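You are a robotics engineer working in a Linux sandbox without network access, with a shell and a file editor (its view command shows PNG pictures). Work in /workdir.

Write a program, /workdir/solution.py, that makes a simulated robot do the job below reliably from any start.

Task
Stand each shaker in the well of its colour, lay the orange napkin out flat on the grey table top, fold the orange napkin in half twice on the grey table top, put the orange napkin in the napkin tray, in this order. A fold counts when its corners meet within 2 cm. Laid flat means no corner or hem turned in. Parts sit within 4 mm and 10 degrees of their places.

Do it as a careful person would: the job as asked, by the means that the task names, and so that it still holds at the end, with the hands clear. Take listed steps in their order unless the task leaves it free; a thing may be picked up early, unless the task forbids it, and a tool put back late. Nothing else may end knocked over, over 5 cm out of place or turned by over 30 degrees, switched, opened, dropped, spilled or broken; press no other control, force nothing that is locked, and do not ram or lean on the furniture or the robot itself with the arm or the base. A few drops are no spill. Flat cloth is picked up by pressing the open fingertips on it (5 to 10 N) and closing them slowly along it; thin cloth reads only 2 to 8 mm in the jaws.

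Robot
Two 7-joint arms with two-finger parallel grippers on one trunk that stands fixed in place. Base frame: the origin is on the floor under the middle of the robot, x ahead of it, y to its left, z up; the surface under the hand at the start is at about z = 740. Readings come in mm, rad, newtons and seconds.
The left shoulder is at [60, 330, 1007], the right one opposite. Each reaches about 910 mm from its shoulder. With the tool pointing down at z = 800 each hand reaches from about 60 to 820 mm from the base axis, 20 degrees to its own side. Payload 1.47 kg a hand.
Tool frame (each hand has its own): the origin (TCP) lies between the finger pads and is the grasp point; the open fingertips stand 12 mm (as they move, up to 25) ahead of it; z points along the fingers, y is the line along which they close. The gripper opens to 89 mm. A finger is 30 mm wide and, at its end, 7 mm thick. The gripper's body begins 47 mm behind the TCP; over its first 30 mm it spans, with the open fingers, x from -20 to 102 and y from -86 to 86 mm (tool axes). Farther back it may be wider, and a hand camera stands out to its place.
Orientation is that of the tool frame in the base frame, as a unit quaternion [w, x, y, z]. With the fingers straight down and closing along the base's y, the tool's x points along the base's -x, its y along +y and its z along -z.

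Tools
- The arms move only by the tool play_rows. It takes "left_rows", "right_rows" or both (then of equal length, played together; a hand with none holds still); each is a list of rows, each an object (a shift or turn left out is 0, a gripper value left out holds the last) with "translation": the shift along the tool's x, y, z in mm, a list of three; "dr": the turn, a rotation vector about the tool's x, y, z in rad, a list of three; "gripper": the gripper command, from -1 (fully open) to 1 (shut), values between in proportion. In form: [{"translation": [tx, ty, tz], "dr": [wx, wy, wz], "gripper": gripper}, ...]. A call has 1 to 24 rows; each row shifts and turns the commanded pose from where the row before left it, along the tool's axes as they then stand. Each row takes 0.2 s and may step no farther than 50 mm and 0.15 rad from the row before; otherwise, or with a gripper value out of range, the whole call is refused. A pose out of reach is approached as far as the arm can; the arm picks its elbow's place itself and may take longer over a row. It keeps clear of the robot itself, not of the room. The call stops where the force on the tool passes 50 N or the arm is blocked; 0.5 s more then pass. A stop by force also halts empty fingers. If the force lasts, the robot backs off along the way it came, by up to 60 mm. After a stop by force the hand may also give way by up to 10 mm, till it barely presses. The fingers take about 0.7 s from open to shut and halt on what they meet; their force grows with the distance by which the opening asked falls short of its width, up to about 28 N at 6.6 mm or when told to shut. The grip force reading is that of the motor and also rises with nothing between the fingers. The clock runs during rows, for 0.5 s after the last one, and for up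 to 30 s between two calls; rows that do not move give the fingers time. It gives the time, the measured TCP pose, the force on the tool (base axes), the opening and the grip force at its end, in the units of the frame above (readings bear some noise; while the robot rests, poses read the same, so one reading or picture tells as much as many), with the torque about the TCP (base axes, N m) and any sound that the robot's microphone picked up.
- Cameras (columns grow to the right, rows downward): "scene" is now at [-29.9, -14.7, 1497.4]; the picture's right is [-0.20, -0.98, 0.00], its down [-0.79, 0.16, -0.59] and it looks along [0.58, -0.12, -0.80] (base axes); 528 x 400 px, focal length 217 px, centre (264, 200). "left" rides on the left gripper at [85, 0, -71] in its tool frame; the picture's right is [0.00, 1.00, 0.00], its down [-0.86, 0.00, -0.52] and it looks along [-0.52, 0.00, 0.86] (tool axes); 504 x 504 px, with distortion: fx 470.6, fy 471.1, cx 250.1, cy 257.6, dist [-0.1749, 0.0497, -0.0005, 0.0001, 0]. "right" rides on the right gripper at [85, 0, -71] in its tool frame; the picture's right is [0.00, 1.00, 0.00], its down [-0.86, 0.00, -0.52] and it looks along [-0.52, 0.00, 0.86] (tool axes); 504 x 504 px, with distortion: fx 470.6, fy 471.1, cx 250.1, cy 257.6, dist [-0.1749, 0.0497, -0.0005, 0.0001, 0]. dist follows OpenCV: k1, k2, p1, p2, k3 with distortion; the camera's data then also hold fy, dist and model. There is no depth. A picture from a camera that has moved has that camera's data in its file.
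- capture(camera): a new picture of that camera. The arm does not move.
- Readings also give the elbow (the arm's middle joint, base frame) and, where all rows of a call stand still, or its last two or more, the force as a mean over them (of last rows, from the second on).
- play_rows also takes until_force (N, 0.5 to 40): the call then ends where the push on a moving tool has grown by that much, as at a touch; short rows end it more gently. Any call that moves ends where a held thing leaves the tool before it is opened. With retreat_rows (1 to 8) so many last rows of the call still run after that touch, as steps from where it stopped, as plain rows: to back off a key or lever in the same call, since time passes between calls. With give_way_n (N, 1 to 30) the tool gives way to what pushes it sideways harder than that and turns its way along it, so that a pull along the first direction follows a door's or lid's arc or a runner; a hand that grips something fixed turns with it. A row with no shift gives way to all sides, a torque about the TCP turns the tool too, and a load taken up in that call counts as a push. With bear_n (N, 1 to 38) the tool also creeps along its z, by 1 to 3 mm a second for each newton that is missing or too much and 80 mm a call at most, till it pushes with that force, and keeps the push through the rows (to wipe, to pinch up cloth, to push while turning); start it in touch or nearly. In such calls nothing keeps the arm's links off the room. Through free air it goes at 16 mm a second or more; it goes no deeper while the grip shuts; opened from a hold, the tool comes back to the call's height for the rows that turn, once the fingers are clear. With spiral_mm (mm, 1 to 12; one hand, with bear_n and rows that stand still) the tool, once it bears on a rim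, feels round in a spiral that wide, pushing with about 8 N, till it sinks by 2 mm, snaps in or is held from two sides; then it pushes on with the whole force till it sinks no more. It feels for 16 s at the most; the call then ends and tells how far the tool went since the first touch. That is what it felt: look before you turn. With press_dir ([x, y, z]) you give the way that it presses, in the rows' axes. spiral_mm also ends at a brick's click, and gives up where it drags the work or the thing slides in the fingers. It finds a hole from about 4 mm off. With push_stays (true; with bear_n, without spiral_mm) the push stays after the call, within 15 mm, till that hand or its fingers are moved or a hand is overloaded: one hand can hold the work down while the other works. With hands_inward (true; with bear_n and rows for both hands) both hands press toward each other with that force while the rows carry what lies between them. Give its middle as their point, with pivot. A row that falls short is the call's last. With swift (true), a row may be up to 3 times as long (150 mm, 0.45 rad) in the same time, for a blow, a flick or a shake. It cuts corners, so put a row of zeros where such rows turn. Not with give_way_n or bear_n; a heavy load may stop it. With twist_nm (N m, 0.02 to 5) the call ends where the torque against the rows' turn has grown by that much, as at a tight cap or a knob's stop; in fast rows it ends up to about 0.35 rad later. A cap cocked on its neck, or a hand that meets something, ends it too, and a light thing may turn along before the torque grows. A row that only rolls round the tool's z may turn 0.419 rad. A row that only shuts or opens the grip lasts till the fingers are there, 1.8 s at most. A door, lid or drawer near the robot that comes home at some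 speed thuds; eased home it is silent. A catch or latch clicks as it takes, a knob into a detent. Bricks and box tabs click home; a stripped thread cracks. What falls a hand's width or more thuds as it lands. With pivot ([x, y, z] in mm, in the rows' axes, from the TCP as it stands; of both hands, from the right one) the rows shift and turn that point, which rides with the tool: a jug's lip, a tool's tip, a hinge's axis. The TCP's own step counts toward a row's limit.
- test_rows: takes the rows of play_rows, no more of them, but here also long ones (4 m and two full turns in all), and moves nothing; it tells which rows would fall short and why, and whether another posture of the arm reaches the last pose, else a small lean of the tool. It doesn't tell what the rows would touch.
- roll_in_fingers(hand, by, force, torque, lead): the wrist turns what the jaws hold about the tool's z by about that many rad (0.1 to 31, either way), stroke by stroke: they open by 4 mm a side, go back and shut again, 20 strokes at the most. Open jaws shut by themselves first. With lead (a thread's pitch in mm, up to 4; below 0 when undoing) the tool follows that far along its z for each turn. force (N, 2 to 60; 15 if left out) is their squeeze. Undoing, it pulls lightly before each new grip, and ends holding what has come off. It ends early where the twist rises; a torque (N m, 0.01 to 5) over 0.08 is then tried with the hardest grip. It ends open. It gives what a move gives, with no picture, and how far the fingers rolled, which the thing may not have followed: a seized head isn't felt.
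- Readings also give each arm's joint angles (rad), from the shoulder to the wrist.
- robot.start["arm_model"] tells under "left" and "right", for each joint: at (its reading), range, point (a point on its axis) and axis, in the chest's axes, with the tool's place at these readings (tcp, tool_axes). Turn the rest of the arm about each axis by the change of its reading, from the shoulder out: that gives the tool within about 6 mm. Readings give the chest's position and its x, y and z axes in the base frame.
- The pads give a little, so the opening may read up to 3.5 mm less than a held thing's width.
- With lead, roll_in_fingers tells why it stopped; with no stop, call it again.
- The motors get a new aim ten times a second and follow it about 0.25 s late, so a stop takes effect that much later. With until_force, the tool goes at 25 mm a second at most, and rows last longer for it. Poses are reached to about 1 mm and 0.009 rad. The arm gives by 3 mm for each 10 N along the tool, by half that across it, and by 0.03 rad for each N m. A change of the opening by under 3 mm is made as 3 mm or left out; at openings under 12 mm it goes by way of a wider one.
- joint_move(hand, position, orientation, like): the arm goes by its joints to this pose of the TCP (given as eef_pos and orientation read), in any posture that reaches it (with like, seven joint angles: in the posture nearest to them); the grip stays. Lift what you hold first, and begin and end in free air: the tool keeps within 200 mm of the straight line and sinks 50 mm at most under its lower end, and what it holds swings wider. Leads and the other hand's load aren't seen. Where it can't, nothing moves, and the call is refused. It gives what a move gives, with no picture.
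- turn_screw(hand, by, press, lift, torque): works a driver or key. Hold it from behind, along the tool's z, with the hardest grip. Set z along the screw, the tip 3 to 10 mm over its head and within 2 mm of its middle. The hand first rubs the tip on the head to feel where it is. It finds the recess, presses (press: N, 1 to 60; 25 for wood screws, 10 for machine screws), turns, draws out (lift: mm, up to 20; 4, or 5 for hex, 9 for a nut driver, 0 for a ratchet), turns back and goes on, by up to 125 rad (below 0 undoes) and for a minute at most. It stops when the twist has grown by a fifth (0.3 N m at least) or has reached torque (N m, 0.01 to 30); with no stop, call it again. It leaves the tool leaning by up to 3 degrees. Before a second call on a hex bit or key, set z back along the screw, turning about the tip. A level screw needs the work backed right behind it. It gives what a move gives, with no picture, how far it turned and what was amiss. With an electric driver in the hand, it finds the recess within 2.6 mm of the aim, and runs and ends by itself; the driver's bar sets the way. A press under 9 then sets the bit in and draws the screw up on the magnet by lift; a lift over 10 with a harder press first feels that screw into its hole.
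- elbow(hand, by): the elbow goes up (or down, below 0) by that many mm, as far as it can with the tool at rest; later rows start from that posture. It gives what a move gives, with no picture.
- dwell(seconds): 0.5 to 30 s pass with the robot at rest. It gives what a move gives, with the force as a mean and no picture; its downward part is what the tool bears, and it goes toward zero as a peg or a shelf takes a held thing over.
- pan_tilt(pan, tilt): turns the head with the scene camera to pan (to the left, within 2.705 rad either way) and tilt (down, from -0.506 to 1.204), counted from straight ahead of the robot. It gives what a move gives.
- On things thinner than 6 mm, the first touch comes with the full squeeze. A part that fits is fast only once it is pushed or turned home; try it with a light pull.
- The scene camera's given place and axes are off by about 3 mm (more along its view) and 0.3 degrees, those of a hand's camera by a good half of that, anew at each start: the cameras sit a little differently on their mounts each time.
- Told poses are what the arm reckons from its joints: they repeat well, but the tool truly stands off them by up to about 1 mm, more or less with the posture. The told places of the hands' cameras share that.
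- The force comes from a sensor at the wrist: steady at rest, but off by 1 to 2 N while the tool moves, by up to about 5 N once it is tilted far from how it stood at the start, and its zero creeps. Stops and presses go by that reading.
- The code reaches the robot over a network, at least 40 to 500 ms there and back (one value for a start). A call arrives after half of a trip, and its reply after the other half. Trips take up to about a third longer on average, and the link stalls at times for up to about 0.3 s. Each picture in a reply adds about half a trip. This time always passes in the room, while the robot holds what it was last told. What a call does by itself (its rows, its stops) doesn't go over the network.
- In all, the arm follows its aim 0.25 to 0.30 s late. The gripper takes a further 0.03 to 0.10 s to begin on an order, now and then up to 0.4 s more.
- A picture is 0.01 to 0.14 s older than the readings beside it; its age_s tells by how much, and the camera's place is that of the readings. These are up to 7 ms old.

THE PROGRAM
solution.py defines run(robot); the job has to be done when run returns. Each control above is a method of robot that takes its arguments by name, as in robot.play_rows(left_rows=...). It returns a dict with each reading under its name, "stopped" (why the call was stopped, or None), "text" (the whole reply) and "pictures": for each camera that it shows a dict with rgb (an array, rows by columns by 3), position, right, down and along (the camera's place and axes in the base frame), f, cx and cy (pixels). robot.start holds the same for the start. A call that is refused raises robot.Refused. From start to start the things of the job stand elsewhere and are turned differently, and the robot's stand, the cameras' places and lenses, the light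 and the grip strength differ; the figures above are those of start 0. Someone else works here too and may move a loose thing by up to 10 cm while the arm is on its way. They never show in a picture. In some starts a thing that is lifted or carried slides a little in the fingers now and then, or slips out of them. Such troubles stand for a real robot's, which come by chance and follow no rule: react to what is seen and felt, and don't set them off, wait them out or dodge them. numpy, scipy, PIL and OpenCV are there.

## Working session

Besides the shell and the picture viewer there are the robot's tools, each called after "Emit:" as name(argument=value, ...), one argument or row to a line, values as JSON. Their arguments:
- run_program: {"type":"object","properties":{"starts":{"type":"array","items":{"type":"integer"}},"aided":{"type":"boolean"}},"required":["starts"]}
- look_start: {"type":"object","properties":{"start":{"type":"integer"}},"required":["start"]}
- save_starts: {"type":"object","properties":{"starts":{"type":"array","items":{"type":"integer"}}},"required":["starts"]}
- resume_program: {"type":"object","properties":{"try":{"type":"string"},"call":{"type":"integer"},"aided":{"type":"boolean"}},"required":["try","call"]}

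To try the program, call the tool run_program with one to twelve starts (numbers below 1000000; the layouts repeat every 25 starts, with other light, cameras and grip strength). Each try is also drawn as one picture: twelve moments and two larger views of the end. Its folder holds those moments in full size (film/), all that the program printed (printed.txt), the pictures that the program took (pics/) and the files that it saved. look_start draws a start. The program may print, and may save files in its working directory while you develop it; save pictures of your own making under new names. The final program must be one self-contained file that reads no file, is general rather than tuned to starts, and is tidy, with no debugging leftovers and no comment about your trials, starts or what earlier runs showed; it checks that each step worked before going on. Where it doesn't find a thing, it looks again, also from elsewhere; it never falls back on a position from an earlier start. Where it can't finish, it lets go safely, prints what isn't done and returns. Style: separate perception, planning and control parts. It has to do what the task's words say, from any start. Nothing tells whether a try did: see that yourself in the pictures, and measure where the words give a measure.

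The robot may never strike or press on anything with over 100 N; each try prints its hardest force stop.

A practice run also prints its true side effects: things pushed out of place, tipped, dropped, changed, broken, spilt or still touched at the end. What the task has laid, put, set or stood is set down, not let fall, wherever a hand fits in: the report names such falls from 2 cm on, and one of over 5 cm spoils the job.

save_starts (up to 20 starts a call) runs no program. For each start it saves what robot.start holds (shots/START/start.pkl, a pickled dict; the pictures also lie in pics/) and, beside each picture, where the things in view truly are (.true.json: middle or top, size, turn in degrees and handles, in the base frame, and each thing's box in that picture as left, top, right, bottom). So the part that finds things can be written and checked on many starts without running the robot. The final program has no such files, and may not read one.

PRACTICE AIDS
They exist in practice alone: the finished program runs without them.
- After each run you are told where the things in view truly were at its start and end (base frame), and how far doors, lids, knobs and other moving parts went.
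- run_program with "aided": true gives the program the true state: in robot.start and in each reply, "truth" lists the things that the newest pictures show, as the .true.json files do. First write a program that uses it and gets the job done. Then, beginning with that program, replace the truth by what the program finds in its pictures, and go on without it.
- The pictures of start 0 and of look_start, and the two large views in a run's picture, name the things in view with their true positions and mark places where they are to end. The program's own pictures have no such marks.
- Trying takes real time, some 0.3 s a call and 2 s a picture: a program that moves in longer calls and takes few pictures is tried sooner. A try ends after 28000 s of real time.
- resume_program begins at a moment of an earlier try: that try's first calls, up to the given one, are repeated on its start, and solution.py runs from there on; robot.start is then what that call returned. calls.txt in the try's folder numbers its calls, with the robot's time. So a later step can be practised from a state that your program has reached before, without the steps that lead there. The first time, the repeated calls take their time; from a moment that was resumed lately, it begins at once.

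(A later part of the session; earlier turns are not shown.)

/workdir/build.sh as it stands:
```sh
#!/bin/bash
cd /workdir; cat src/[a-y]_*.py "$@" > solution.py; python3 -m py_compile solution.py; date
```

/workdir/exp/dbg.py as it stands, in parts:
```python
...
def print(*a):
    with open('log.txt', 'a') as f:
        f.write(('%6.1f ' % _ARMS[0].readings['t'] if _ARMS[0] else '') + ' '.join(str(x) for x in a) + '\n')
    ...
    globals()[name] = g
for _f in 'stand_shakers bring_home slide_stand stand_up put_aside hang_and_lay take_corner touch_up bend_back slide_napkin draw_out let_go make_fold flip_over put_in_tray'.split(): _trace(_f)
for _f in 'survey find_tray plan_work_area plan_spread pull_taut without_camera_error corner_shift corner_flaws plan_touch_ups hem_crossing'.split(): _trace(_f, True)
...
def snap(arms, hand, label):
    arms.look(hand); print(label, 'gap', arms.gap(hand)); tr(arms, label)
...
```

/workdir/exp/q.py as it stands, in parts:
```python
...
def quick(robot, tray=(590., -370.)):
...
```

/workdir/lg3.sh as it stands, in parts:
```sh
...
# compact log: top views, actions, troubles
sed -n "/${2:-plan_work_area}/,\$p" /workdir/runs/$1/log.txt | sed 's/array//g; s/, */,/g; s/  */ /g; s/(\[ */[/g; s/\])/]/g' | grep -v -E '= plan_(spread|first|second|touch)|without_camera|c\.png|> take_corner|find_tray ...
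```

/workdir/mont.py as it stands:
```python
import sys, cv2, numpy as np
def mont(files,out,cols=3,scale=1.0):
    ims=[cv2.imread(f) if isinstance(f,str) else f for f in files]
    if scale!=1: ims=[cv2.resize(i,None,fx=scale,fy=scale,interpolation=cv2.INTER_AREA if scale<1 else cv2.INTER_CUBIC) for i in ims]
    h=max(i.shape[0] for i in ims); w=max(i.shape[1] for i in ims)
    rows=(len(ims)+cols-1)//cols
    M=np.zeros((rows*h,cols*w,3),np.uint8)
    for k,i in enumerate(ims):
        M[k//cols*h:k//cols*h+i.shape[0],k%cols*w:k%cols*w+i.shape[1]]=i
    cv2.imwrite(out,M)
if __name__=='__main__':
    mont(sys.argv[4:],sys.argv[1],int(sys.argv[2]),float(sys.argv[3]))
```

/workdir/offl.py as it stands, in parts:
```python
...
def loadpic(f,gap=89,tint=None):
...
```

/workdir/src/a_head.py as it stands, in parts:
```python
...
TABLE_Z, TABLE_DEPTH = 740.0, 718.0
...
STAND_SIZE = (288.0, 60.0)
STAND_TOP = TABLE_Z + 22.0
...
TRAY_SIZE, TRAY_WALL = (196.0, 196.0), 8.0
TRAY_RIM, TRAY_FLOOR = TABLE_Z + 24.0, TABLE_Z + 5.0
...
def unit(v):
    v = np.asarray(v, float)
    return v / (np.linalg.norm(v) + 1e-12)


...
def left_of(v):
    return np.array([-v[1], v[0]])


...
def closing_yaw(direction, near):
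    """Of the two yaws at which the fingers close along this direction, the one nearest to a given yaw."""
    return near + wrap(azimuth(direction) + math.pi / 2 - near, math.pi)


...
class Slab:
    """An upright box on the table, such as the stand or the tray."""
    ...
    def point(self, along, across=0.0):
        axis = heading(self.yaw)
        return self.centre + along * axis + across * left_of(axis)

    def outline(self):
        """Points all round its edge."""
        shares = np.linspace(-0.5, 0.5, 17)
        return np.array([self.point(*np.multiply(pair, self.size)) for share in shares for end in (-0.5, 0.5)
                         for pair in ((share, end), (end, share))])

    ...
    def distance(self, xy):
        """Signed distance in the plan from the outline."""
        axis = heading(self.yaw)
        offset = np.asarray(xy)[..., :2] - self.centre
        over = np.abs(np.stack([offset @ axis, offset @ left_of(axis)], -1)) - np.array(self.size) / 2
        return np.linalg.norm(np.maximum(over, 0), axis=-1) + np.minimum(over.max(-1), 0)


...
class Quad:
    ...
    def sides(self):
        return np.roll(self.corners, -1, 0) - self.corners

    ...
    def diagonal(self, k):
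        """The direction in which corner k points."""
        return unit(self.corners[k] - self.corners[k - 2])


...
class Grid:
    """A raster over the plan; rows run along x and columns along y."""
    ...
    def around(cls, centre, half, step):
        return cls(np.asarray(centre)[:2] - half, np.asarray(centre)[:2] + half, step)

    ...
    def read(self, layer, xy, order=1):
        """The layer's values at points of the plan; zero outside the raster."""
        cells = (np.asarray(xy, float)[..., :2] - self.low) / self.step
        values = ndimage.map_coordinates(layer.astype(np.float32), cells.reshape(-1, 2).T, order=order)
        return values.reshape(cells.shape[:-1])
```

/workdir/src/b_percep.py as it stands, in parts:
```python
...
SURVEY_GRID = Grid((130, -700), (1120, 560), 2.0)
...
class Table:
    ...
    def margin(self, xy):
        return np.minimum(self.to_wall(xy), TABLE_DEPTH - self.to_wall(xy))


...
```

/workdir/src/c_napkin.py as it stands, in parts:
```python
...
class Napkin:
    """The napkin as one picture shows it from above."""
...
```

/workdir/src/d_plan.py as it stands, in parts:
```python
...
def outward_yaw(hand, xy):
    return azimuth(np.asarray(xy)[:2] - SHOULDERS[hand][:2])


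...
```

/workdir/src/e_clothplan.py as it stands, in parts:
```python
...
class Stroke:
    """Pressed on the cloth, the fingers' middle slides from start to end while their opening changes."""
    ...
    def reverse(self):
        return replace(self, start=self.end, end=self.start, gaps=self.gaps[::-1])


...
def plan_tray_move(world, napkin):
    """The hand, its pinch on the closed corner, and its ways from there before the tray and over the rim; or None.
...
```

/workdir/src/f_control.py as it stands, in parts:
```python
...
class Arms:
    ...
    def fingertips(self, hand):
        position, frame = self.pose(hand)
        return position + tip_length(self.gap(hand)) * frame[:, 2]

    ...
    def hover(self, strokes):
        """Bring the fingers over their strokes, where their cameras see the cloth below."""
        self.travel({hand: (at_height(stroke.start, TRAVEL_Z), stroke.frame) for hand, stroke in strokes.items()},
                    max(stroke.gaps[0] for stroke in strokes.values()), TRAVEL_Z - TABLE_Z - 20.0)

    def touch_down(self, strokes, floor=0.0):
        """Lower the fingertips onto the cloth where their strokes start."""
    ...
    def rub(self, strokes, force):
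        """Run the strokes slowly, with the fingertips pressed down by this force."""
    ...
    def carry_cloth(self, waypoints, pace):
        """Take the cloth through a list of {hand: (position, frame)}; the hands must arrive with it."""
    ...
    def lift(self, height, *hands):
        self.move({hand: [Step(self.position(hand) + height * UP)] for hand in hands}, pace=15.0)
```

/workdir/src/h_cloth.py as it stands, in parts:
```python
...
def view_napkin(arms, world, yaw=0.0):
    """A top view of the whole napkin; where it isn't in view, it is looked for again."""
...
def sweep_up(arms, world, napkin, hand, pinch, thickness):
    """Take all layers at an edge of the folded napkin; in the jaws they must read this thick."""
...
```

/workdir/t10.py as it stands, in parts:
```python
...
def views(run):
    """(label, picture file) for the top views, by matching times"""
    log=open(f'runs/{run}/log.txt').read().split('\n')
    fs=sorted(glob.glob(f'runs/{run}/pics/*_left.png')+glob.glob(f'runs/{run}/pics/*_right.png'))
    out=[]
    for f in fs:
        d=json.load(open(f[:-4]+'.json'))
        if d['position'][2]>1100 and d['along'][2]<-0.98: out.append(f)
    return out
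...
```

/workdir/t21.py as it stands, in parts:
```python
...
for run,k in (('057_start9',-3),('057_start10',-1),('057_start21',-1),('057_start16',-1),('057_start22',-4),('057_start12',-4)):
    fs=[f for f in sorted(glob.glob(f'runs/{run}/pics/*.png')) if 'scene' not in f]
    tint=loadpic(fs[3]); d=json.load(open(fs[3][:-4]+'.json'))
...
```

View /workdir/m0.png

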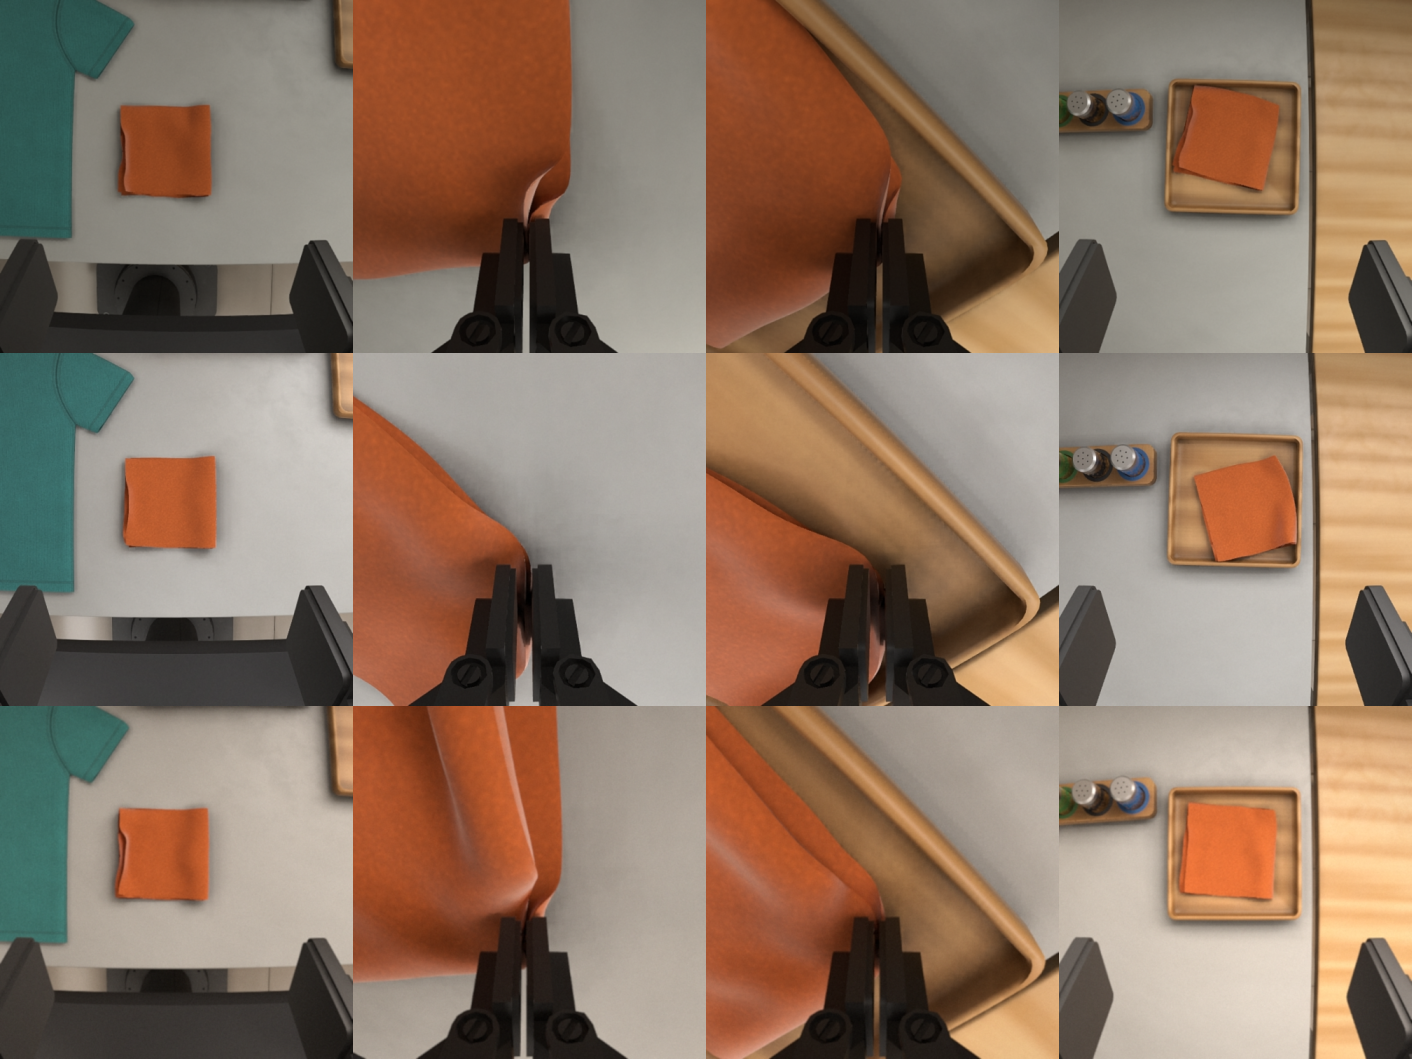

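```bash
cd /workdir && for s in 0 13 14 17 22 24; do echo == $s; awk '/> make_fold/{if(!d){print prev; d=1}} /TRUTH/{prev=$0} /> flip_over|> put_in_tray/{print prev; if ($0 ~ /put_in/) exit}' runs/064_start$s/log.txt | sed 's/array//g; s/, */,/g; s/  */ /g' | cut -c1-140; grep -E 'corner_flaws' runs/064_start$s/log.txt | sed 's/array//g; s/, */,/g; s/  */ /g' | head -6; grep -E '> touch_up' runs/064_start$s/log.txt | sed -E 's/.*kind=//; s/, gap.*//' | head -12| tr '\n' ' '; echo; done
```

```text
== 0
 380.9 TRUTH [[240,26,741],[268,-244,743],[540,-225,744],[514,45,741]] 0.99 746.0 sides [271,273,271,275] diag 391 380
 426.9 TRUTH [[329,51,749],[331,-219,746],[330,-225,741],[332,47,747]] 0.51 753.0 sides [270,8,272,5] diag 276 266
 456.7 TRUTH [[329,60,745],[331,65,748],[329,47,762],[331,57,743]] 0.27 762.0 sides [6,23,22,4] diag 21 9
 330.7 = corner_flaws (([ 1.4,2.9,17.8,14. ]),([ 0. ,1. ,18.9,5.7]))
 371.9 = corner_flaws (([ 1.7,2.5,-1.2,1.7]),([0. ,0.6,3.8,0. ]))
'stroke', corner=2 'stroke', corner=3 
== 13
 333.2 TRUTH [[255,61,741],[257,-209,747],[531,-212,741],[529,60,741]] 0.99 747.0 sides [270,274,272,274] diag 388 383
 378.9 TRUTH [[328,55,742],[329,-218,747],[335,-226,741],[330,48,741]] 0.51 753.0 sides [273,12,274,7] diag 281 266
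 409.4 TRUTH [[328,63,742],[330,66,750],[335,61,757],[330,57,741]] 0.26 760.0 sides [9,10,17,6] diag 17 13
 245.9 = corner_flaws (([ 9.9,14.6,4.5,19.3]),([ 0. ,1.1,2.7,24.8]))
 296.5 = corner_flaws (([3.3,1.3,2.9,2.9]),([ 0. ,4.6,0.5,15. ]))
 325.0 = corner_flaws (([3. ,1. ,3. ,2.7]),([0. ,5. ,0.9,0.5]))
'stroke', corner=0 'stroke', corner=1 'stroke', corner=3 'bend', corner=3 
== 14
 313.6 TRUTH [[246,8,741],[281,-264,744],[550,-228,741],[517,39,741]] 0.99 746.0 sides [274,271,269,273] diag 385 384
 362.4 TRUTH [[330,44,749],[331,-228,745],[335,-229,741],[332,43,747]] 0.51 749.0 sides [272,6,272,3] diag 273 271
 390.9 TRUTH [[329,51,745],[331,56,746],[334,49,749],[331,50,744]] 0.27 758.0 sides [5,8,6,2] diag 7 6
 229.4 = corner_flaws (([ 2.4,2.6,12.7,11.3]),([ 0. ,1.1,24.7,3. ]))
 282.0 = corner_flaws (([ 1.7,-0.9,6.7,1.9]),([0. ,1.7,0. ,0. ]))
 305.0 = corner_flaws (([ 2. ,-0.7,4.8,1.7]),([0. ,1.9,0. ,0. ]))
'stroke', corner=1 'bend', corner=2 'stroke', corner=3 'stroke', corner=2 
== 17
 438.2 TRUTH [[241,37,741],[242,-234,746],[516,-231,746],[507,41,746]] 0.99 746.0 sides [271,274,272,266] diag 384 382
 481.3 TRUTH [[327,59,749],[323,-209,748],[324,-214,741],[327,59,741]] 0.5 754.0 sides [268,9,273,8] diag 273 268
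 512.1 TRUTH [[327,63,746],[323,67,751],[326,57,765],[326,63,741]] 0.27 765.0 sides [8,17,25,5] diag 20 11
 314.3 = corner_flaws (([ 5.6,18. ,8.5,16.7]),([ 0.4,11.8,9. ,1.1]))
 368.4 = corner_flaws (([5.8,7.4,1.6,3.9]),([ 0.3,10.6,5.7,5.4]))
 405.1 = corner_flaws (([ 5.5,14.9,0.5,3.6]),([0.7,0. ,4.5,4.2]))
 429.1 = corner_flaws (([6. ,1.4,0.8,3.6]),([1.1,3.8,4.9,4.3]))
'stroke', corner=1 'stroke', corner=2 'stroke', corner=3 'bend', corner=1 'stroke', corner=1 
== 22
 305.2 TRUTH [[324,-14,741],[331,-286,743],[601,-282,741],[596,-15,741]] 0.98 748.0 sides [272,270,267,272] diag 385 379
 352.0 TRUTH [[378,8,749],[379,-263,747],[382,-268,741],[379,2,747]] 0.51 753.0 sides [271,8,270,6] diag 276 265
 381.2 TRUTH [[377,15,744],[382,21,744],[383,6,761],[376,10,743]] 0.26 761.0 sides [8,23,20,5] diag 20 13
 219.6 = corner_flaws (([ 0.1,1.9,11.1,11.6]),([ 0.7,1.5,12. ,4. ]))
 272.2 = corner_flaws (([1.6,1.7,7.9,0.2]),([0. ,0.3,0.3,0. ]))
 295.8 = corner_flaws (([2. ,1.8,6.2,0.3]),([0. ,0. ,1.9,0. ]))
'bend', corner=2 'stroke', corner=3 'stroke', corner=2 
== 24
 275.7 TRUTH [[265,51,746],[252,-218,750],[522,-241,741],[540,32,741]] 0.99 750.0 sides [269,271,274,276] diag 389 381
 327.1 TRUTH [[328,55,745],[332,-217,751],[330,-222,741],[329,50,741]] 0.51 751.0 sides [272,11,272,6] diag 277 267
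 355.8 TRUTH [[329,57,742],[336,63,742],[333,60,753],[330,51,741]] 0.26 758.0 sides [9,12,15,6] diag 12 13
 212.5 = corner_flaws (([ 8.5,17.3,4.5,8.8]),([ 9.2,1.8,1.1,18.5]))
 267.5 = corner_flaws (([-2.5,4.8,3.7,1. ]),([3.3,7.1,0. ,0.2]))
'stroke', corner=0 'stroke', corner=1 'bend', corner=3 
```

```bash
cd /workdir && python3 - <<'E'
import glob,cv2,re,numpy as np
from mont import mont
fs=[]
for s in (0,17,22,14):
    log=open(f'runs/064_start{s}/log.txt').read()
    t=float(re.search(r'([\d.]+) > put_in_tray',log).group(1))
    L=open(f'/workdir/runs/064_start{s}/calls.txt').read().split('\n')
    caps=[float(l.split()[1]) for l in L if 'capture' in l]
    k=int(np.argmin(np.abs(np.array(caps)-t)))
    pics=sorted(glob.glob(f'runs/064_start{s}/pics/*.png'))[3:]
    for j,(a,b,w) in ((k-2,(0,0,504)),(k,(130,150,200)),(k+2,(0,0,504))):
        im=cv2.imread(pics[j])[a:a+w,b:b+w]
        fs.append(cv2.resize(im,(400,400),interpolation=cv2.INTER_CUBIC))
fs=[fs[i*3+j] for j in range(2) for i in range(4)]
mont(fs,'m0.png',4,0.9)
E
```

```text
(no output)
```

View /workdir/m0.png

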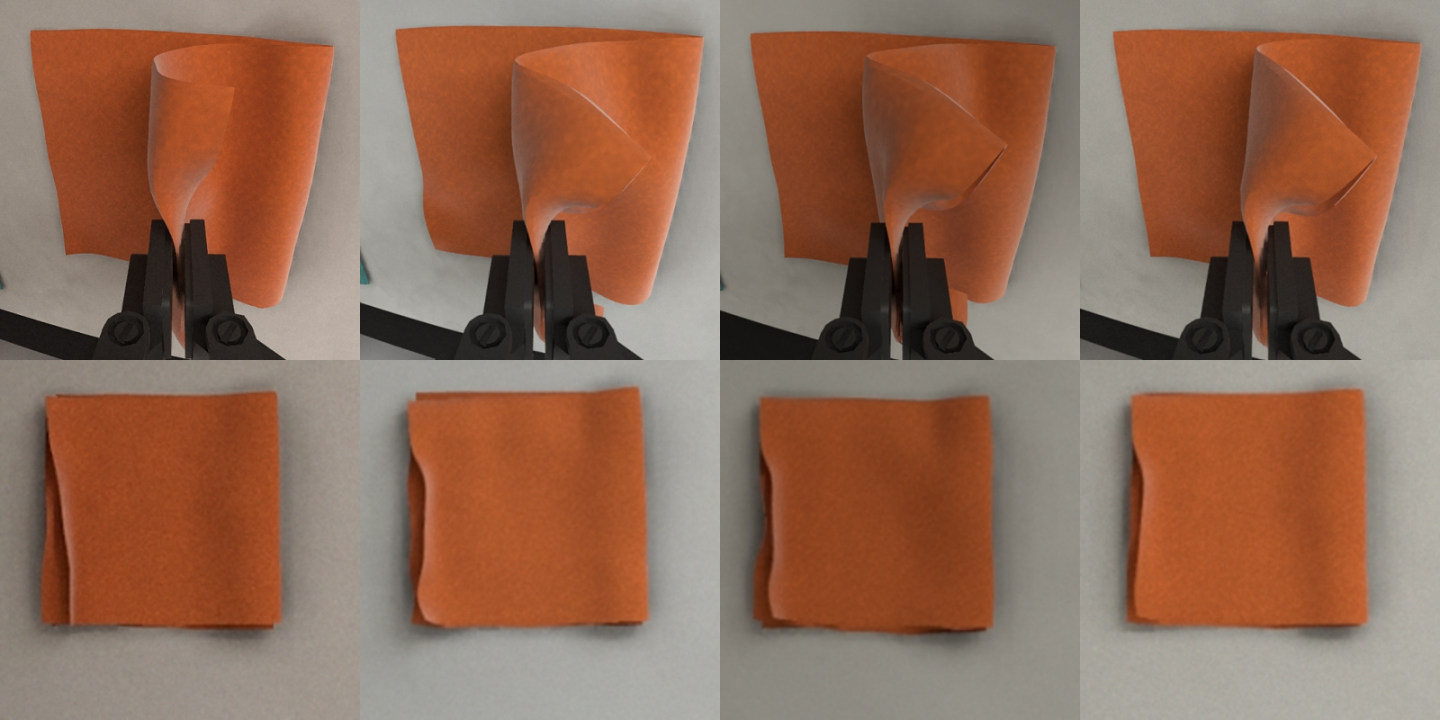

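```bash
cd /workdir && cat exp/q.py; ls exp | tr '\n' ' '; grep -E 'plan_work_area|find_tray' runs/064_start22/log.txt | head -4;  grep -E 'plan_work_area|find_tray' runs/064_start24/log.txt | head -4
```

```text
import os
SPY = False
RUN = int(os.path.basename(os.getcwd())[:3]) if os.path.basename(os.getcwd())[:3].isdigit() else 0
def quick(robot, tray=(590., -370.)):
    arms, world = Arms(robot), World()
    world.table = Table(heading(0.0), 222.0); world.tray = Slab(np.array(tray), 0.0, TRAY_SIZE, TRAY_RIM)
    world.stand = Slab(np.array([673., -102]), -1.59, STAND_SIZE, STAND_TOP)
    world.bare = np.minimum(world.table.margin(SURVEY_GRID.xy), world.tray.distance(SURVEY_GRID.xy))
    world.napkin, world.folds = np.array([400., -108]), 1
    world.work_area = Slab(np.array([410., -108]), 0.0, (273, 273), TABLE_Z)
    arms.tints = {h: np.ones(3, np.float32) for h in HANDS}
    return arms, world
def snap(arms, hand, label):
    arms.look(hand); print(label, 'gap', arms.gap(hand)); tr(arms, label)
cl.py dbg.py e1.py e10.py e11.py e12.py e13.py e14.py e15.py e16.py e17.py e18.py e19.py e2.py e20.py e21.py e22.py e23.py e24.py e25.py e26.py e27.py e3.py e30.py e31.py e32.py e4.py e5.py e6.py e60.py e61.py e62.py e63.py e64.py e7.py e70.py e8.py e9.py q.py q2.py r1.py   12.8 = find_tray Slab(centre=array([ 676.8, -421.8]), yaw=-0.03224688605922443, size=(196.0, 196.0), top=764.0)
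 132.1 = find_tray Slab(centre=array([ 676.2, -422.2]), yaw=-0.03224688605922443, size=(196.0, 196.0), top=764.0)
 132.1 = plan_work_area Slab(centre=array([ 442., -132.]), yaw=0.0, size=(273.0, 273.0), top=740.0)
 341.8 = find_tray Slab(centre=array([ 676., -423.]), yaw=0.0, size=(196.0, 196.0), top=764.0)
  13.4 = find_tray Slab(centre=array([ 628.8, -366. ]), yaw=-0.03446902767278637, size=(196.0, 196.0), top=764.0)
 137.8 = find_tray Slab(centre=array([ 628.6, -366. ]), yaw=-0.03224688605922443, size=(196.0, 196.0), top=764.0)
 137.8 = plan_work_area Slab(centre=array([394., -84.]), yaw=0.0, size=(273.0, 273.0), top=740.0)
 317.0 = find_tray Slab(centre=array([ 630.3, -366.6]), yaw=-0.03702020283902785, size=(196.0, 196.0), top=764.0)
```

```bash
cd /workdir && cat > exp/e80.py <<'E'
def setup(robot):
    arms, world = quick(robot)
    s = int(os.path.basename(os.getcwd()).split('start')[1].split('_')[0])
    tray, area = {22: ((676.5, -422.5), (442., -132)), 24: ((630., -367), (394., -84)), 13: ((589., -367), (394., -84)), 0: ((589., -367), (394., -84)), 17: ((642., -341), (394., -84))}[s]
    world.tray = Slab(np.array(tray), 0.0, TRAY_SIZE, TRAY_RIM)
    world.stand = Slab(np.array([tray[0] + 60, tray[1] + 262.]), -1.59, STAND_SIZE, STAND_TOP)
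    world.work_area = Slab(np.array(area), 0.0, (273, 273), TABLE_Z)
    world.bare = np.minimum(world.table.margin(SURVEY_GRID.xy), world.tray.distance(SURVEY_GRID.xy))
    world.napkin, world.folds, world.closed = world.work_area.point(0, 70), 2, unit([1, -1])
    return arms, world

def counter_bend(arms, world, napkin, along=30.0, depth=44.0, least=12.0):
    quad = napkin.quad
    k = int(np.argmin([quad.diagonal(k) @ world.closed for k in range(4)]))
    hem = max((unit(quad.sides[k]), -unit(quad.sides[k - 1])), key=lambda w: w[0])
    outward = left_of(hem) * np.sign(left_of(hem) @ quad.diagonal(k))
    edge = quad.corners[k] + along * hem
    hand = 'right'
    yaw = closing_yaw(outward, outward_yaw(hand, edge))
    inner, gaps = edge - depth * outward, (12.0, depth - 7.0)
    stroke = Stroke(inner + gaps[0] / 2 * outward, inner + gaps[1] / 2 * outward, yaw, gaps, -0.02 * outward)
    arms.hover({hand: stroke})
    arms.touch_down({hand: stroke})
    arms.rub({hand: stroke}, 6.0); snap(arms, hand, 'stroked')
    back = Stroke(stroke.end, inner + least / 2 * outward, yaw, (gaps[1], least), stroke.lean)
    arms.rub({hand: back}, 6.0); snap(arms, hand, 'pinched')
    arms.rub({hand: back.reverse()}, 6.0); snap(arms, hand, 'opened')
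    arms.lift(40.0, hand); snap(arms, hand, 'lifted')

def tray_logged(arms, world, napkin):
    hand, pinch, ways = plan_tray_move(world, napkin)
    sweep_up(arms, world, napkin, hand, pinch, 1.3)
    for way in ways:
        for pose in way:
            arms.carry_cloth([{hand: pose}], 16.0); snap(arms, hand, 'at %s' % arms.fingertips(hand))
    return hand

def run(robot):
    arms, world = setup(robot)
    try:
        napkin = view_napkin(arms, world)
        counter_bend(arms, world, napkin)
        napkin = view_napkin(arms, world)
        tray_logged(arms, world, napkin)
    except Exception as t:
        print('TROUBLE', traceback.format_exc()[-700:])
E
./build.sh exp/dbg.py exp/q.py exp/e80.py
```

```text
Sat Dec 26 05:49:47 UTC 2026
```

Emit:
resume_program(
  try="064_start22",
  call=208,
  aided=true,
)

```text
start 22: the program ran to its end; ended at 426 s after 38 calls; force stops 0; side effects: table napkin is still touched; picture: runs/065_start22/film.png
truly, at the start (base frame, mm): cruet stand middle [735.0, -155.0, 751.0], turned -90.0 degrees; paprika shaker middle [634.0, -156.0, 772.0], turned -97.0 degrees; garlic shaker middle [863.0, -182.0, 772.0], turned 147.0 degrees; parsley shaker middle [725.0, 56.0, 772.0], turned -86.0 degrees; pepper shaker middle [546.0, -161.0, 772.0], turned -33.0 degrees; sea salt shaker middle [576.0, -86.0, 772.0], turned 7.0 degrees; orange napkin middle [398.0, -393.0, 757.0], its own corners [[376.0, -305.0, 748.0], [326.0, -451.0, 745.0], [402.0, -476.0, 741.0], [475.0, -295.0, 741.0]], 36% lying open; grey table top top [630.0, 125.0, 740.0], turned 90.0 degrees; napkin tray top [679.0, -423.0, 745.0], turned -92.0 degrees; napkin tray middle [679.0, -423.0, 752.0], turned -92.0 degrees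; teal t-shirt middle [541.0, 260.0, 742.0], its own corners (two of the hem, then the upper outer ends) [[309.0, 94.0, 742.0], [309.0, 427.0, 742.0], [656.0, 513.0, 743.0], [656.0, 8.0, 743.0]], the middle of its top edge [744.0, 260.0, 742.0], 100% lying open
truly, at the end (base frame, mm): cruet stand middle [735.0, -155.0, 751.0], turned -90.0 degrees; paprika shaker middle [736.0, -42.0, 780.0], turned -91.0 degrees; garlic shaker middle [735.0, -99.0, 780.0], turned -145.0 degrees; parsley shaker middle [735.0, -155.0, 780.0], turned -52.0 degrees; pepper shaker middle [735.0, -210.0, 780.0], turned 17.0 degrees; sea salt shaker middle [736.0, -268.0, 780.0], turned 47.0 degrees; orange napkin middle [683.0, -412.0, 748.0], its own corners [[625.0, -341.0, 748.0], [627.0, -342.0, 749.0], [626.0, -350.0, 749.0], [624.0, -342.0, 748.0]], 25% lying open; grey table top top [630.0, 125.0, 740.0], turned 90.0 degrees; napkin tray top [679.0, -423.0, 745.0], turned -92.0 degrees; napkin tray middle [679.0, -423.0, 752.0], turned -92.0 degrees; teal t-shirt middle [541.0, 260.0, 742.0], its own corners (two of the hem, then the upper outer ends) [[309.0, 94.0, 742.0], [309.0, 427.0, 742.0], [656.0, 513.0, 743.0], [656.0, 8.0, 743.0]], the middle of its top edge [744.0, 260.0, 742.0], 100% lying open; folded teal t-shirt middle [475.0, 641.0, 771.0], turned -89.0 degrees
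```

```bash
cd /workdir; sed 's/array//g; s/, */,/g; s/  */ /g; s/(\[ */[/g; s/\])/]/g' runs/065_start22/log.txt | grep -v -E ' gap | carry ' | cut -c1-170; python3 - <<'E'
import glob
from mont import mont
p=sorted(glob.glob('runs/065_start22/pics/*.png')); print(len(p))
mont(p[-15:][:7]+p[-1:],'m0.png',4,0.65)
E
```

```text
 382.5 n0382.png area 0.250 len [139.4 137.3 133.4 133.4] gaps [4.1 5.2 0.6 0.5] dents [3.9 1.5 1.1 3.6] rum 658 mid [441.5 -52.5] [[375,-121],0.79),[513,-118],0.98),[510
 382.5 TRUTH [[377,15,744],[382,21,744],[383,6,761],[376,10,743]] 0.26 761.0 sides [8,23,20,5] diag 20 13
 391.0 rub ('r',(12.0,37.0),[405.5,-9.3,768.2],36.8,[-0.2,-0.5,5.6])
 391.0 TRUTH stroked [[377,15,744],[380,21,743],[382,17,746],[376,11,741]] 0.27 758.0 sides [7,5,10,5] diag 6 11
 394.1 rub ('r',(37.0,12.0),[404.7,-20.3,769. ],10.9,[-0.6,1.2,6.2])
 394.1 TRUTH pinched [[376,12,743],[378,13,743],[382,-18,743],[377,8,741]] 0.26 757.0 sides [2,31,27,5] diag 31 5
 397.3 rub ('r',(12.0,37.0),[405.6,-9. ,768.5],36.8,[-0.2,-0.3,5.7])
 397.3 TRUTH opened [[377,13,744],[378,14,744],[378,8,746],[376,8,741]] 0.26 758.0 sides [1,6,5,6] diag 5 7
 398.6 TRUTH lifted [[376,13,742],[377,14,743],[377,9,747],[375,8,742]] 0.26 757.0 sides [2,6,5,5] diag 6 6
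 401.1 n0401.png area 0.251 len [135.8 138.5 138.2 131.4] gaps [3.6 3.9 1.6 2.5] dents [1.5 1.7 0.7 1. ] rum 67 mid [440.8 -52.5] [[374,-121],0.95),[512,-120],0.95),[507,
 401.1 TRUTH [[376,13,742],[377,14,743],[377,9,747],[375,8,742]] 0.26 757.0 sides [2,6,5,5] diag 6 6
 411.3 rub ('r',(33.0,0.0),[493.2,-103.9,767.2],1.9,[0.8,-0.3,7.7])
 413.0 TRUTH at [ 487.7 -102.4 751.2] [[373,14,743],[375,14,743],[374,7,745],[372,10,742]] 0.26 757.0 sides [2,7,5,4] diag 7 5
 414.9 TRUTH at [ 428.6 -174.9 755. ] [[401,-10,743],[403,-11,744],[399,-17,744],[398,-13,742]] 0.26 763.0 sides [2,7,5,4] diag 7 6
 417.9 TRUTH at [ 549.7 -295.4 759.6] [[465,-152,743],[468,-153,743],[466,-159,744],[464,-156,742]] 0.26 768.0 sides [3,6,4,4] diag 7 5
 419.0 TRUTH at [ 563.3 -309.2 782.8] [[482,-174,742],[484,-174,743],[482,-181,744],[480,-178,742]] 0.25 791.0 sides [2,7,4,4] diag 7 6
 421.3 TRUTH at [ 652. -397.4 784.7] [[555,-269,741],[558,-270,742],[556,-275,744],[554,-273,741]] 0.24 792.0 sides [3,6,4,4] diag 7 5
 423.0 TRUTH at [ 693.4 -441.1 771.6] [[604,-320,780],[606,-321,779],[603,-324,777],[602,-321,777]] 0.23 780.0 sides [2,5,3,4] diag 5 4
 424.5 TRUTH at [ 723.4 -468.5 755.5] [[621,-334,748],[623,-335,749],[621,-341,749],[619,-335,747]] 0.26 762.0 sides [2,6,7,2] diag 7 4
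 425.4 TRUTH at [ 729.1 -475.5 752.1] [[625,-341,748],[627,-342,749],[626,-349,749],[624,-342,747]] 0.25 759.0 sides [2,7,8,2] diag 8 4
15
```

View /workdir/m0.png

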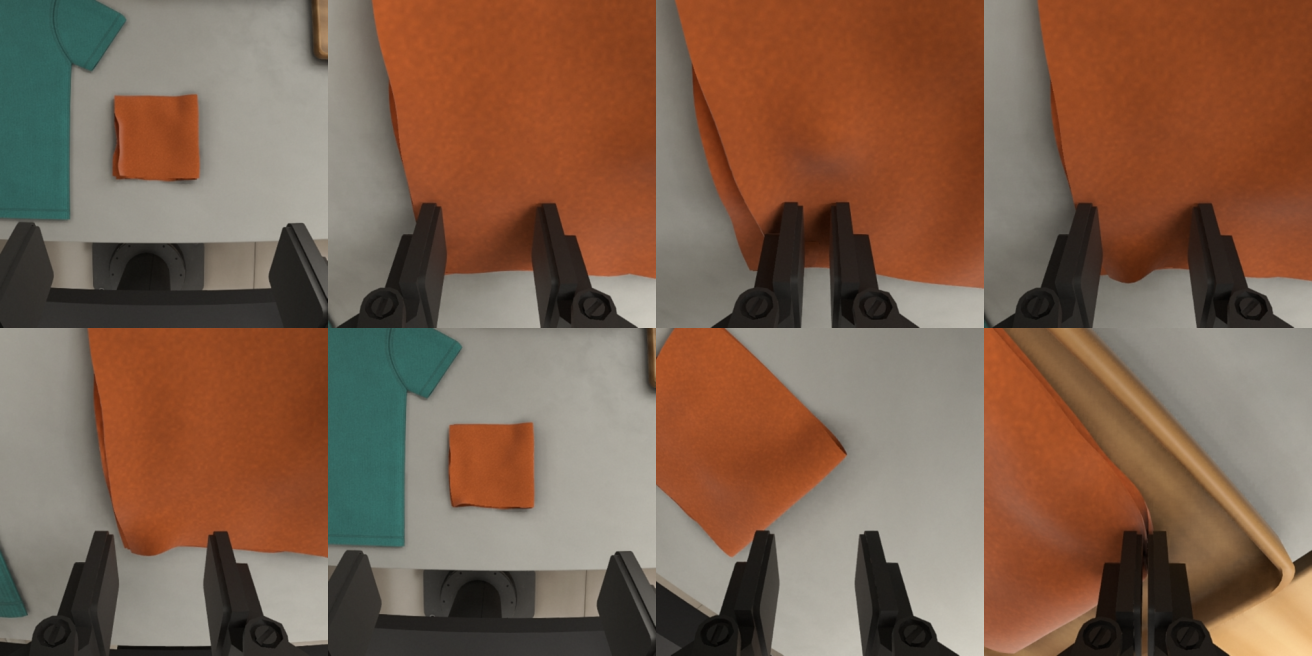

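```bash
cd /workdir && cat heaps.py; cat offl.py | head -30; ls runs | awk -F_ '{print $1}' | uniq -c | tail -22 | tr '\n' ' '; for d in runs/0[3-6]*; do n=$(grep -c '> hang_and_lay' $d/log.txt 2>/dev/null); [ "${n:-0}" -gt 0 ] && echo -n "$(basename $d):$n "; done
```

```text
from offl import *
import pickle
RUNS='056_start19 007_start1 007_start2 007_start3 008_start4 007_start5 024_start6 028_start7 028_start8 007_start9 029_start10 029_start11 007_start12 029_start13 057_start14 056_start15 057_start16 007_start18 056_start20 057_start21 057_start22 007_start23'.split()
def get(run):
    f='/tmp/heap_%s.pkl'%run
    pics=survey_pics(run)
    if os.path.exists(f): table,stand,tray,nap,bare=pickle.load(open(f,'rb'))
    else:
        table=find_table(pics); stand=find_stand(pics); tray=find_tray(pics,table); nap=find_napkin(pics); bare=bare_table(pics,table,[stand,tray])
        # shakers count as gone
        taken=bare<0
        cols,seen=mosaic(pics,SURVEY_GRID,TABLE_Z); h,sa,v=hsv(cols)
        teal=ndimage.binary_dilation(ndimage.binary_opening((h>155)&(h<200)&(sa>0.25)&seen,iterations=4),iterations=3)
        taken=teal|ndimage.binary_opening(~seen,iterations=12)|(table.margin(SURVEY_GRID.xy)<0)|(stand.distance(SURVEY_GRID.xy)<2)|(tray.distance(SURVEY_GRID.xy)<2)
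        bare=(ndimage.distance_transform_edt(~taken) - ndimage.distance_transform_edt(taken)) * 2.0
        table,stand,tray=table.__dict__,stand.__dict__,tray.__dict__
        pickle.dump((table,stand,tray,nap,bare),open(f,'wb'))
    w=World(); w.table,w.stand,w.tray,w.napkin,w.bare=Table(**table),Slab(**stand),Slab(**tray),nap,bare
    w.standing={c:seated_cap(w.stand,c) for c in COLOURS}
    w.work_area=plan_work_area(w)
    p=min(pics,key=lambda p:norm(p.place[:2]-nap))
    return w,Napkin(p,Grid.around(nap,290,1.0),TABLE_Z+1.5)
if __name__=='__main__':
    ims=[]
    for run in RUNS:
        w,n=get(run); s=int(run.split('start')[1]); pl=plan_spread(w,n)
        print(s,'area',w.work_area.centre,round(w.work_area.yaw,2),'heap',n.centre,pl and {h:(c.tip.round().tolist(),round(c.quality,2),c.bared) for h,c in pl.corners.items()},pl and pl.lead)
        im=draw_napkin(n,'%d %s'%(s,'ok' if pl else 'NONE'))
        T=truth(s).get('orange napkin')
        if T:
            lo=n.outline.max(0)+45
            for c in T['own_corners']: cv2.circle(im,(int(lo[1]-c[1]),int(lo[0]-c[0])),3,(255,0,0),1)
        o=np.full((310,300,3),200,np.uint8); im=im[:310,:300]; o[:im.shape[0],:im.shape[1]]=im; ims.append(o)
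    while len(ims)%6: ims.append(ims[0]*0)
    cv2.imwrite('m0.png',np.vstack([np.hstack(ims[i:i+6]) for i in range(0,len(ims),6)]))
import json, glob, cv2, numpy as np, os, time
for _f in sorted(glob.glob('/workdir/src/[a-y]_*.py')): exec(compile(open(_f).read(), _f, 'exec'))
np.set_printoptions(suppress=True, precision=1, linewidth=250, legacy='1.25')
def loadpic(f,gap=89,tint=None):
    f=f[:-4] if f.endswith('.png') else f
    d=json.load(open(f+'.json')); d['rgb']=cv2.imread(f+'.png')[...,::-1]
    tool=None
    if 'scene' not in f:
        C=np.array([[0,1,0],[-0.856,0,-0.517],[-0.517,0,0.856]]); A=np.array([d['right'],d['down'],d['along']])
        R=A.T@C; tool=(np.array(d['position'])-R@CAMERA_IN_TOOL,R)
    p=Picture(d,tool,gap)
    p.rgb/= (p.table_tint() if tint is None else tint).astype(np.float32)
    return p
def truth(s):
    T={}
    for c in ('scene','left','right'):
        for th in json.load(open(f'/workdir/shots/{s%25}/pics/000_{c}.true.json'))['things']:
            T[th['name']+('_top' if 'top' in th else '')]=th
    return T
NAMES=dict(zip(COLOURS,['paprika shaker','garlic shaker','parsley shaker','pepper shaker','sea salt shaker']))
def save(f,im):
    im=np.asarray(im)
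    if im.dtype!=np.uint8: im=(np.clip(im,0,1)*255).astype(np.uint8)
    if im.ndim==3: im=im[...,::-1]
    cv2.imwrite(f,im[::-1,::-1])
def draw_napkin(n, label=''):
    im=(np.clip(n.colours,0,1)*255).astype(np.uint8)[::-1,::-1,::-1].copy()
    def px(p):
        c=(np.array(p[:2])-n.grid.low)/n.grid.step
        return int(round((n.grid.shape[1]-1-c[1]))),int(round((n.grid.shape[0]-1-c[0])))
      1 044       1 045       1 046       1 047       1 048       1 049       1 050       1 051       1 052       1 053       1 054       1 055      12 056       8 057       1 058       1 059       1 060       1 061       1 062       1 063       8 064       1 065 057_start10:3 057_start12:4 057_start13:4 057_start14:4 057_start16:1 057_start21:1 057_start22:7 057_start9:4 064_start0:1 064_start13:1 064_start14:1 064_start17:2 064_start22:11 064_start24:9 064_start9:7 
```

```bash
cd /workdir && cat > views.py <<'E'
from offl import *
import re,pickle
def views(run):
    """[(t, picture file, truth corners, mid, next action)]"""
    L=open(f'runs/{run}/log.txt').read().split('\n')
    caps=np.array([float(l.split()[1]) for l in open(f'runs/{run}/calls.txt') if 'capture' in l])
    pics=[p for p in sorted(glob.glob(f'runs/{run}/pics/*.png')) if not os.path.basename(p).startswith('000')]
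    if len(pics)!=len(caps): caps=caps[-len(pics):]
    out=[]
    for i,l in enumerate(L):
        m=re.match(r' *([\d.]+) +n\d+\.png area ([\d.]+) (cut)?',l)
        if m and not m.group(3) and 'TRUTH' in L[i+1]:
            t=float(m.group(1)); T=np.array(eval(re.search(r'\[\[.*?\]\]',L[i+1]).group(0)),float)
            mid=np.array(re.search(r'mid \[(.*?)\]',l).group(1).split(),float)
            act=next((x.split()[2] for x in L[i+1:] if ' > ' in x),'')
            out.append((t,pics[int(np.abs(caps-t).argmin())],T,mid,act,float(m.group(2))))
    return out
def napkin_of(v):
    return Napkin(loadpic(v[1]),Grid.around(v[3],290,1.0),TABLE_Z+1.5)
def tile(n,T,label,S=330,extra=()):
    im=(np.clip(n.colours,0,1)*255).astype(np.uint8)[::-1,::-1,::-1].copy()
    px=lambda p:(int(round(n.grid.shape[1]-1-(p[1]-n.grid.low[1]))),int(round(n.grid.shape[0]-1-(p[0]-n.grid.low[0]))))
    for c in n.corners:
        if c.quality>.15:
            cv2.line(im,px(c.tip+4*c.outward),px(c.tip+15*c.outward),(0,255,0) if c.quality>.3 else (0,0,255),2)
            cv2.putText(im,'%d'%(c.quality*100),px(c.tip+22*c.outward+[0,8]),0,0.45,(0,0,0),1)
    for k,c in enumerate(T): cv2.circle(im,px(c),4,(255,0,0),1); cv2.putText(im,str(k),px(c-[0,5,0]),0,0.5,(255,255,255),1)
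    for a,b in extra: cv2.line(im,px(a),px(b),(255,0,255),1)
    c=np.array(px(n.outline.min(0)/2+n.outline.max(0)/2)); h=195
    im=np.pad(im,((h,h),(h,h),(0,0)))[c[1]:c[1]+2*h,c[0]:c[0]+2*h].copy()
    cv2.putText(im,label,(2,14),0,0.55,(255,0,0),1)
    return cv2.resize(im,(S,S),interpolation=cv2.INTER_AREA)
def sheet(ims,cols,f='m0.png'):
    while len(ims)%cols: ims.append(ims[0]*0)
    cv2.imwrite(f,np.vstack([np.hstack(ims[i:i+cols]) for i in range(0,len(ims),cols)]))
if __name__=='__main__':
    import sys
    ims=[]
    for run in sys.argv[1:]:
        for v in views(run):
            if v[4] in('hang_and_lay','draw_out','slide_napkin') :
                ims.append(tile(napkin_of(v),v[2],'%s %d %s %.2f'%(run[9:],v[0],v[4][:4],v[5]),250))
    print(len(ims)); sheet(ims[:36],6)
E
python3 views.py 064_start22 064_start24
```

```text
39
```

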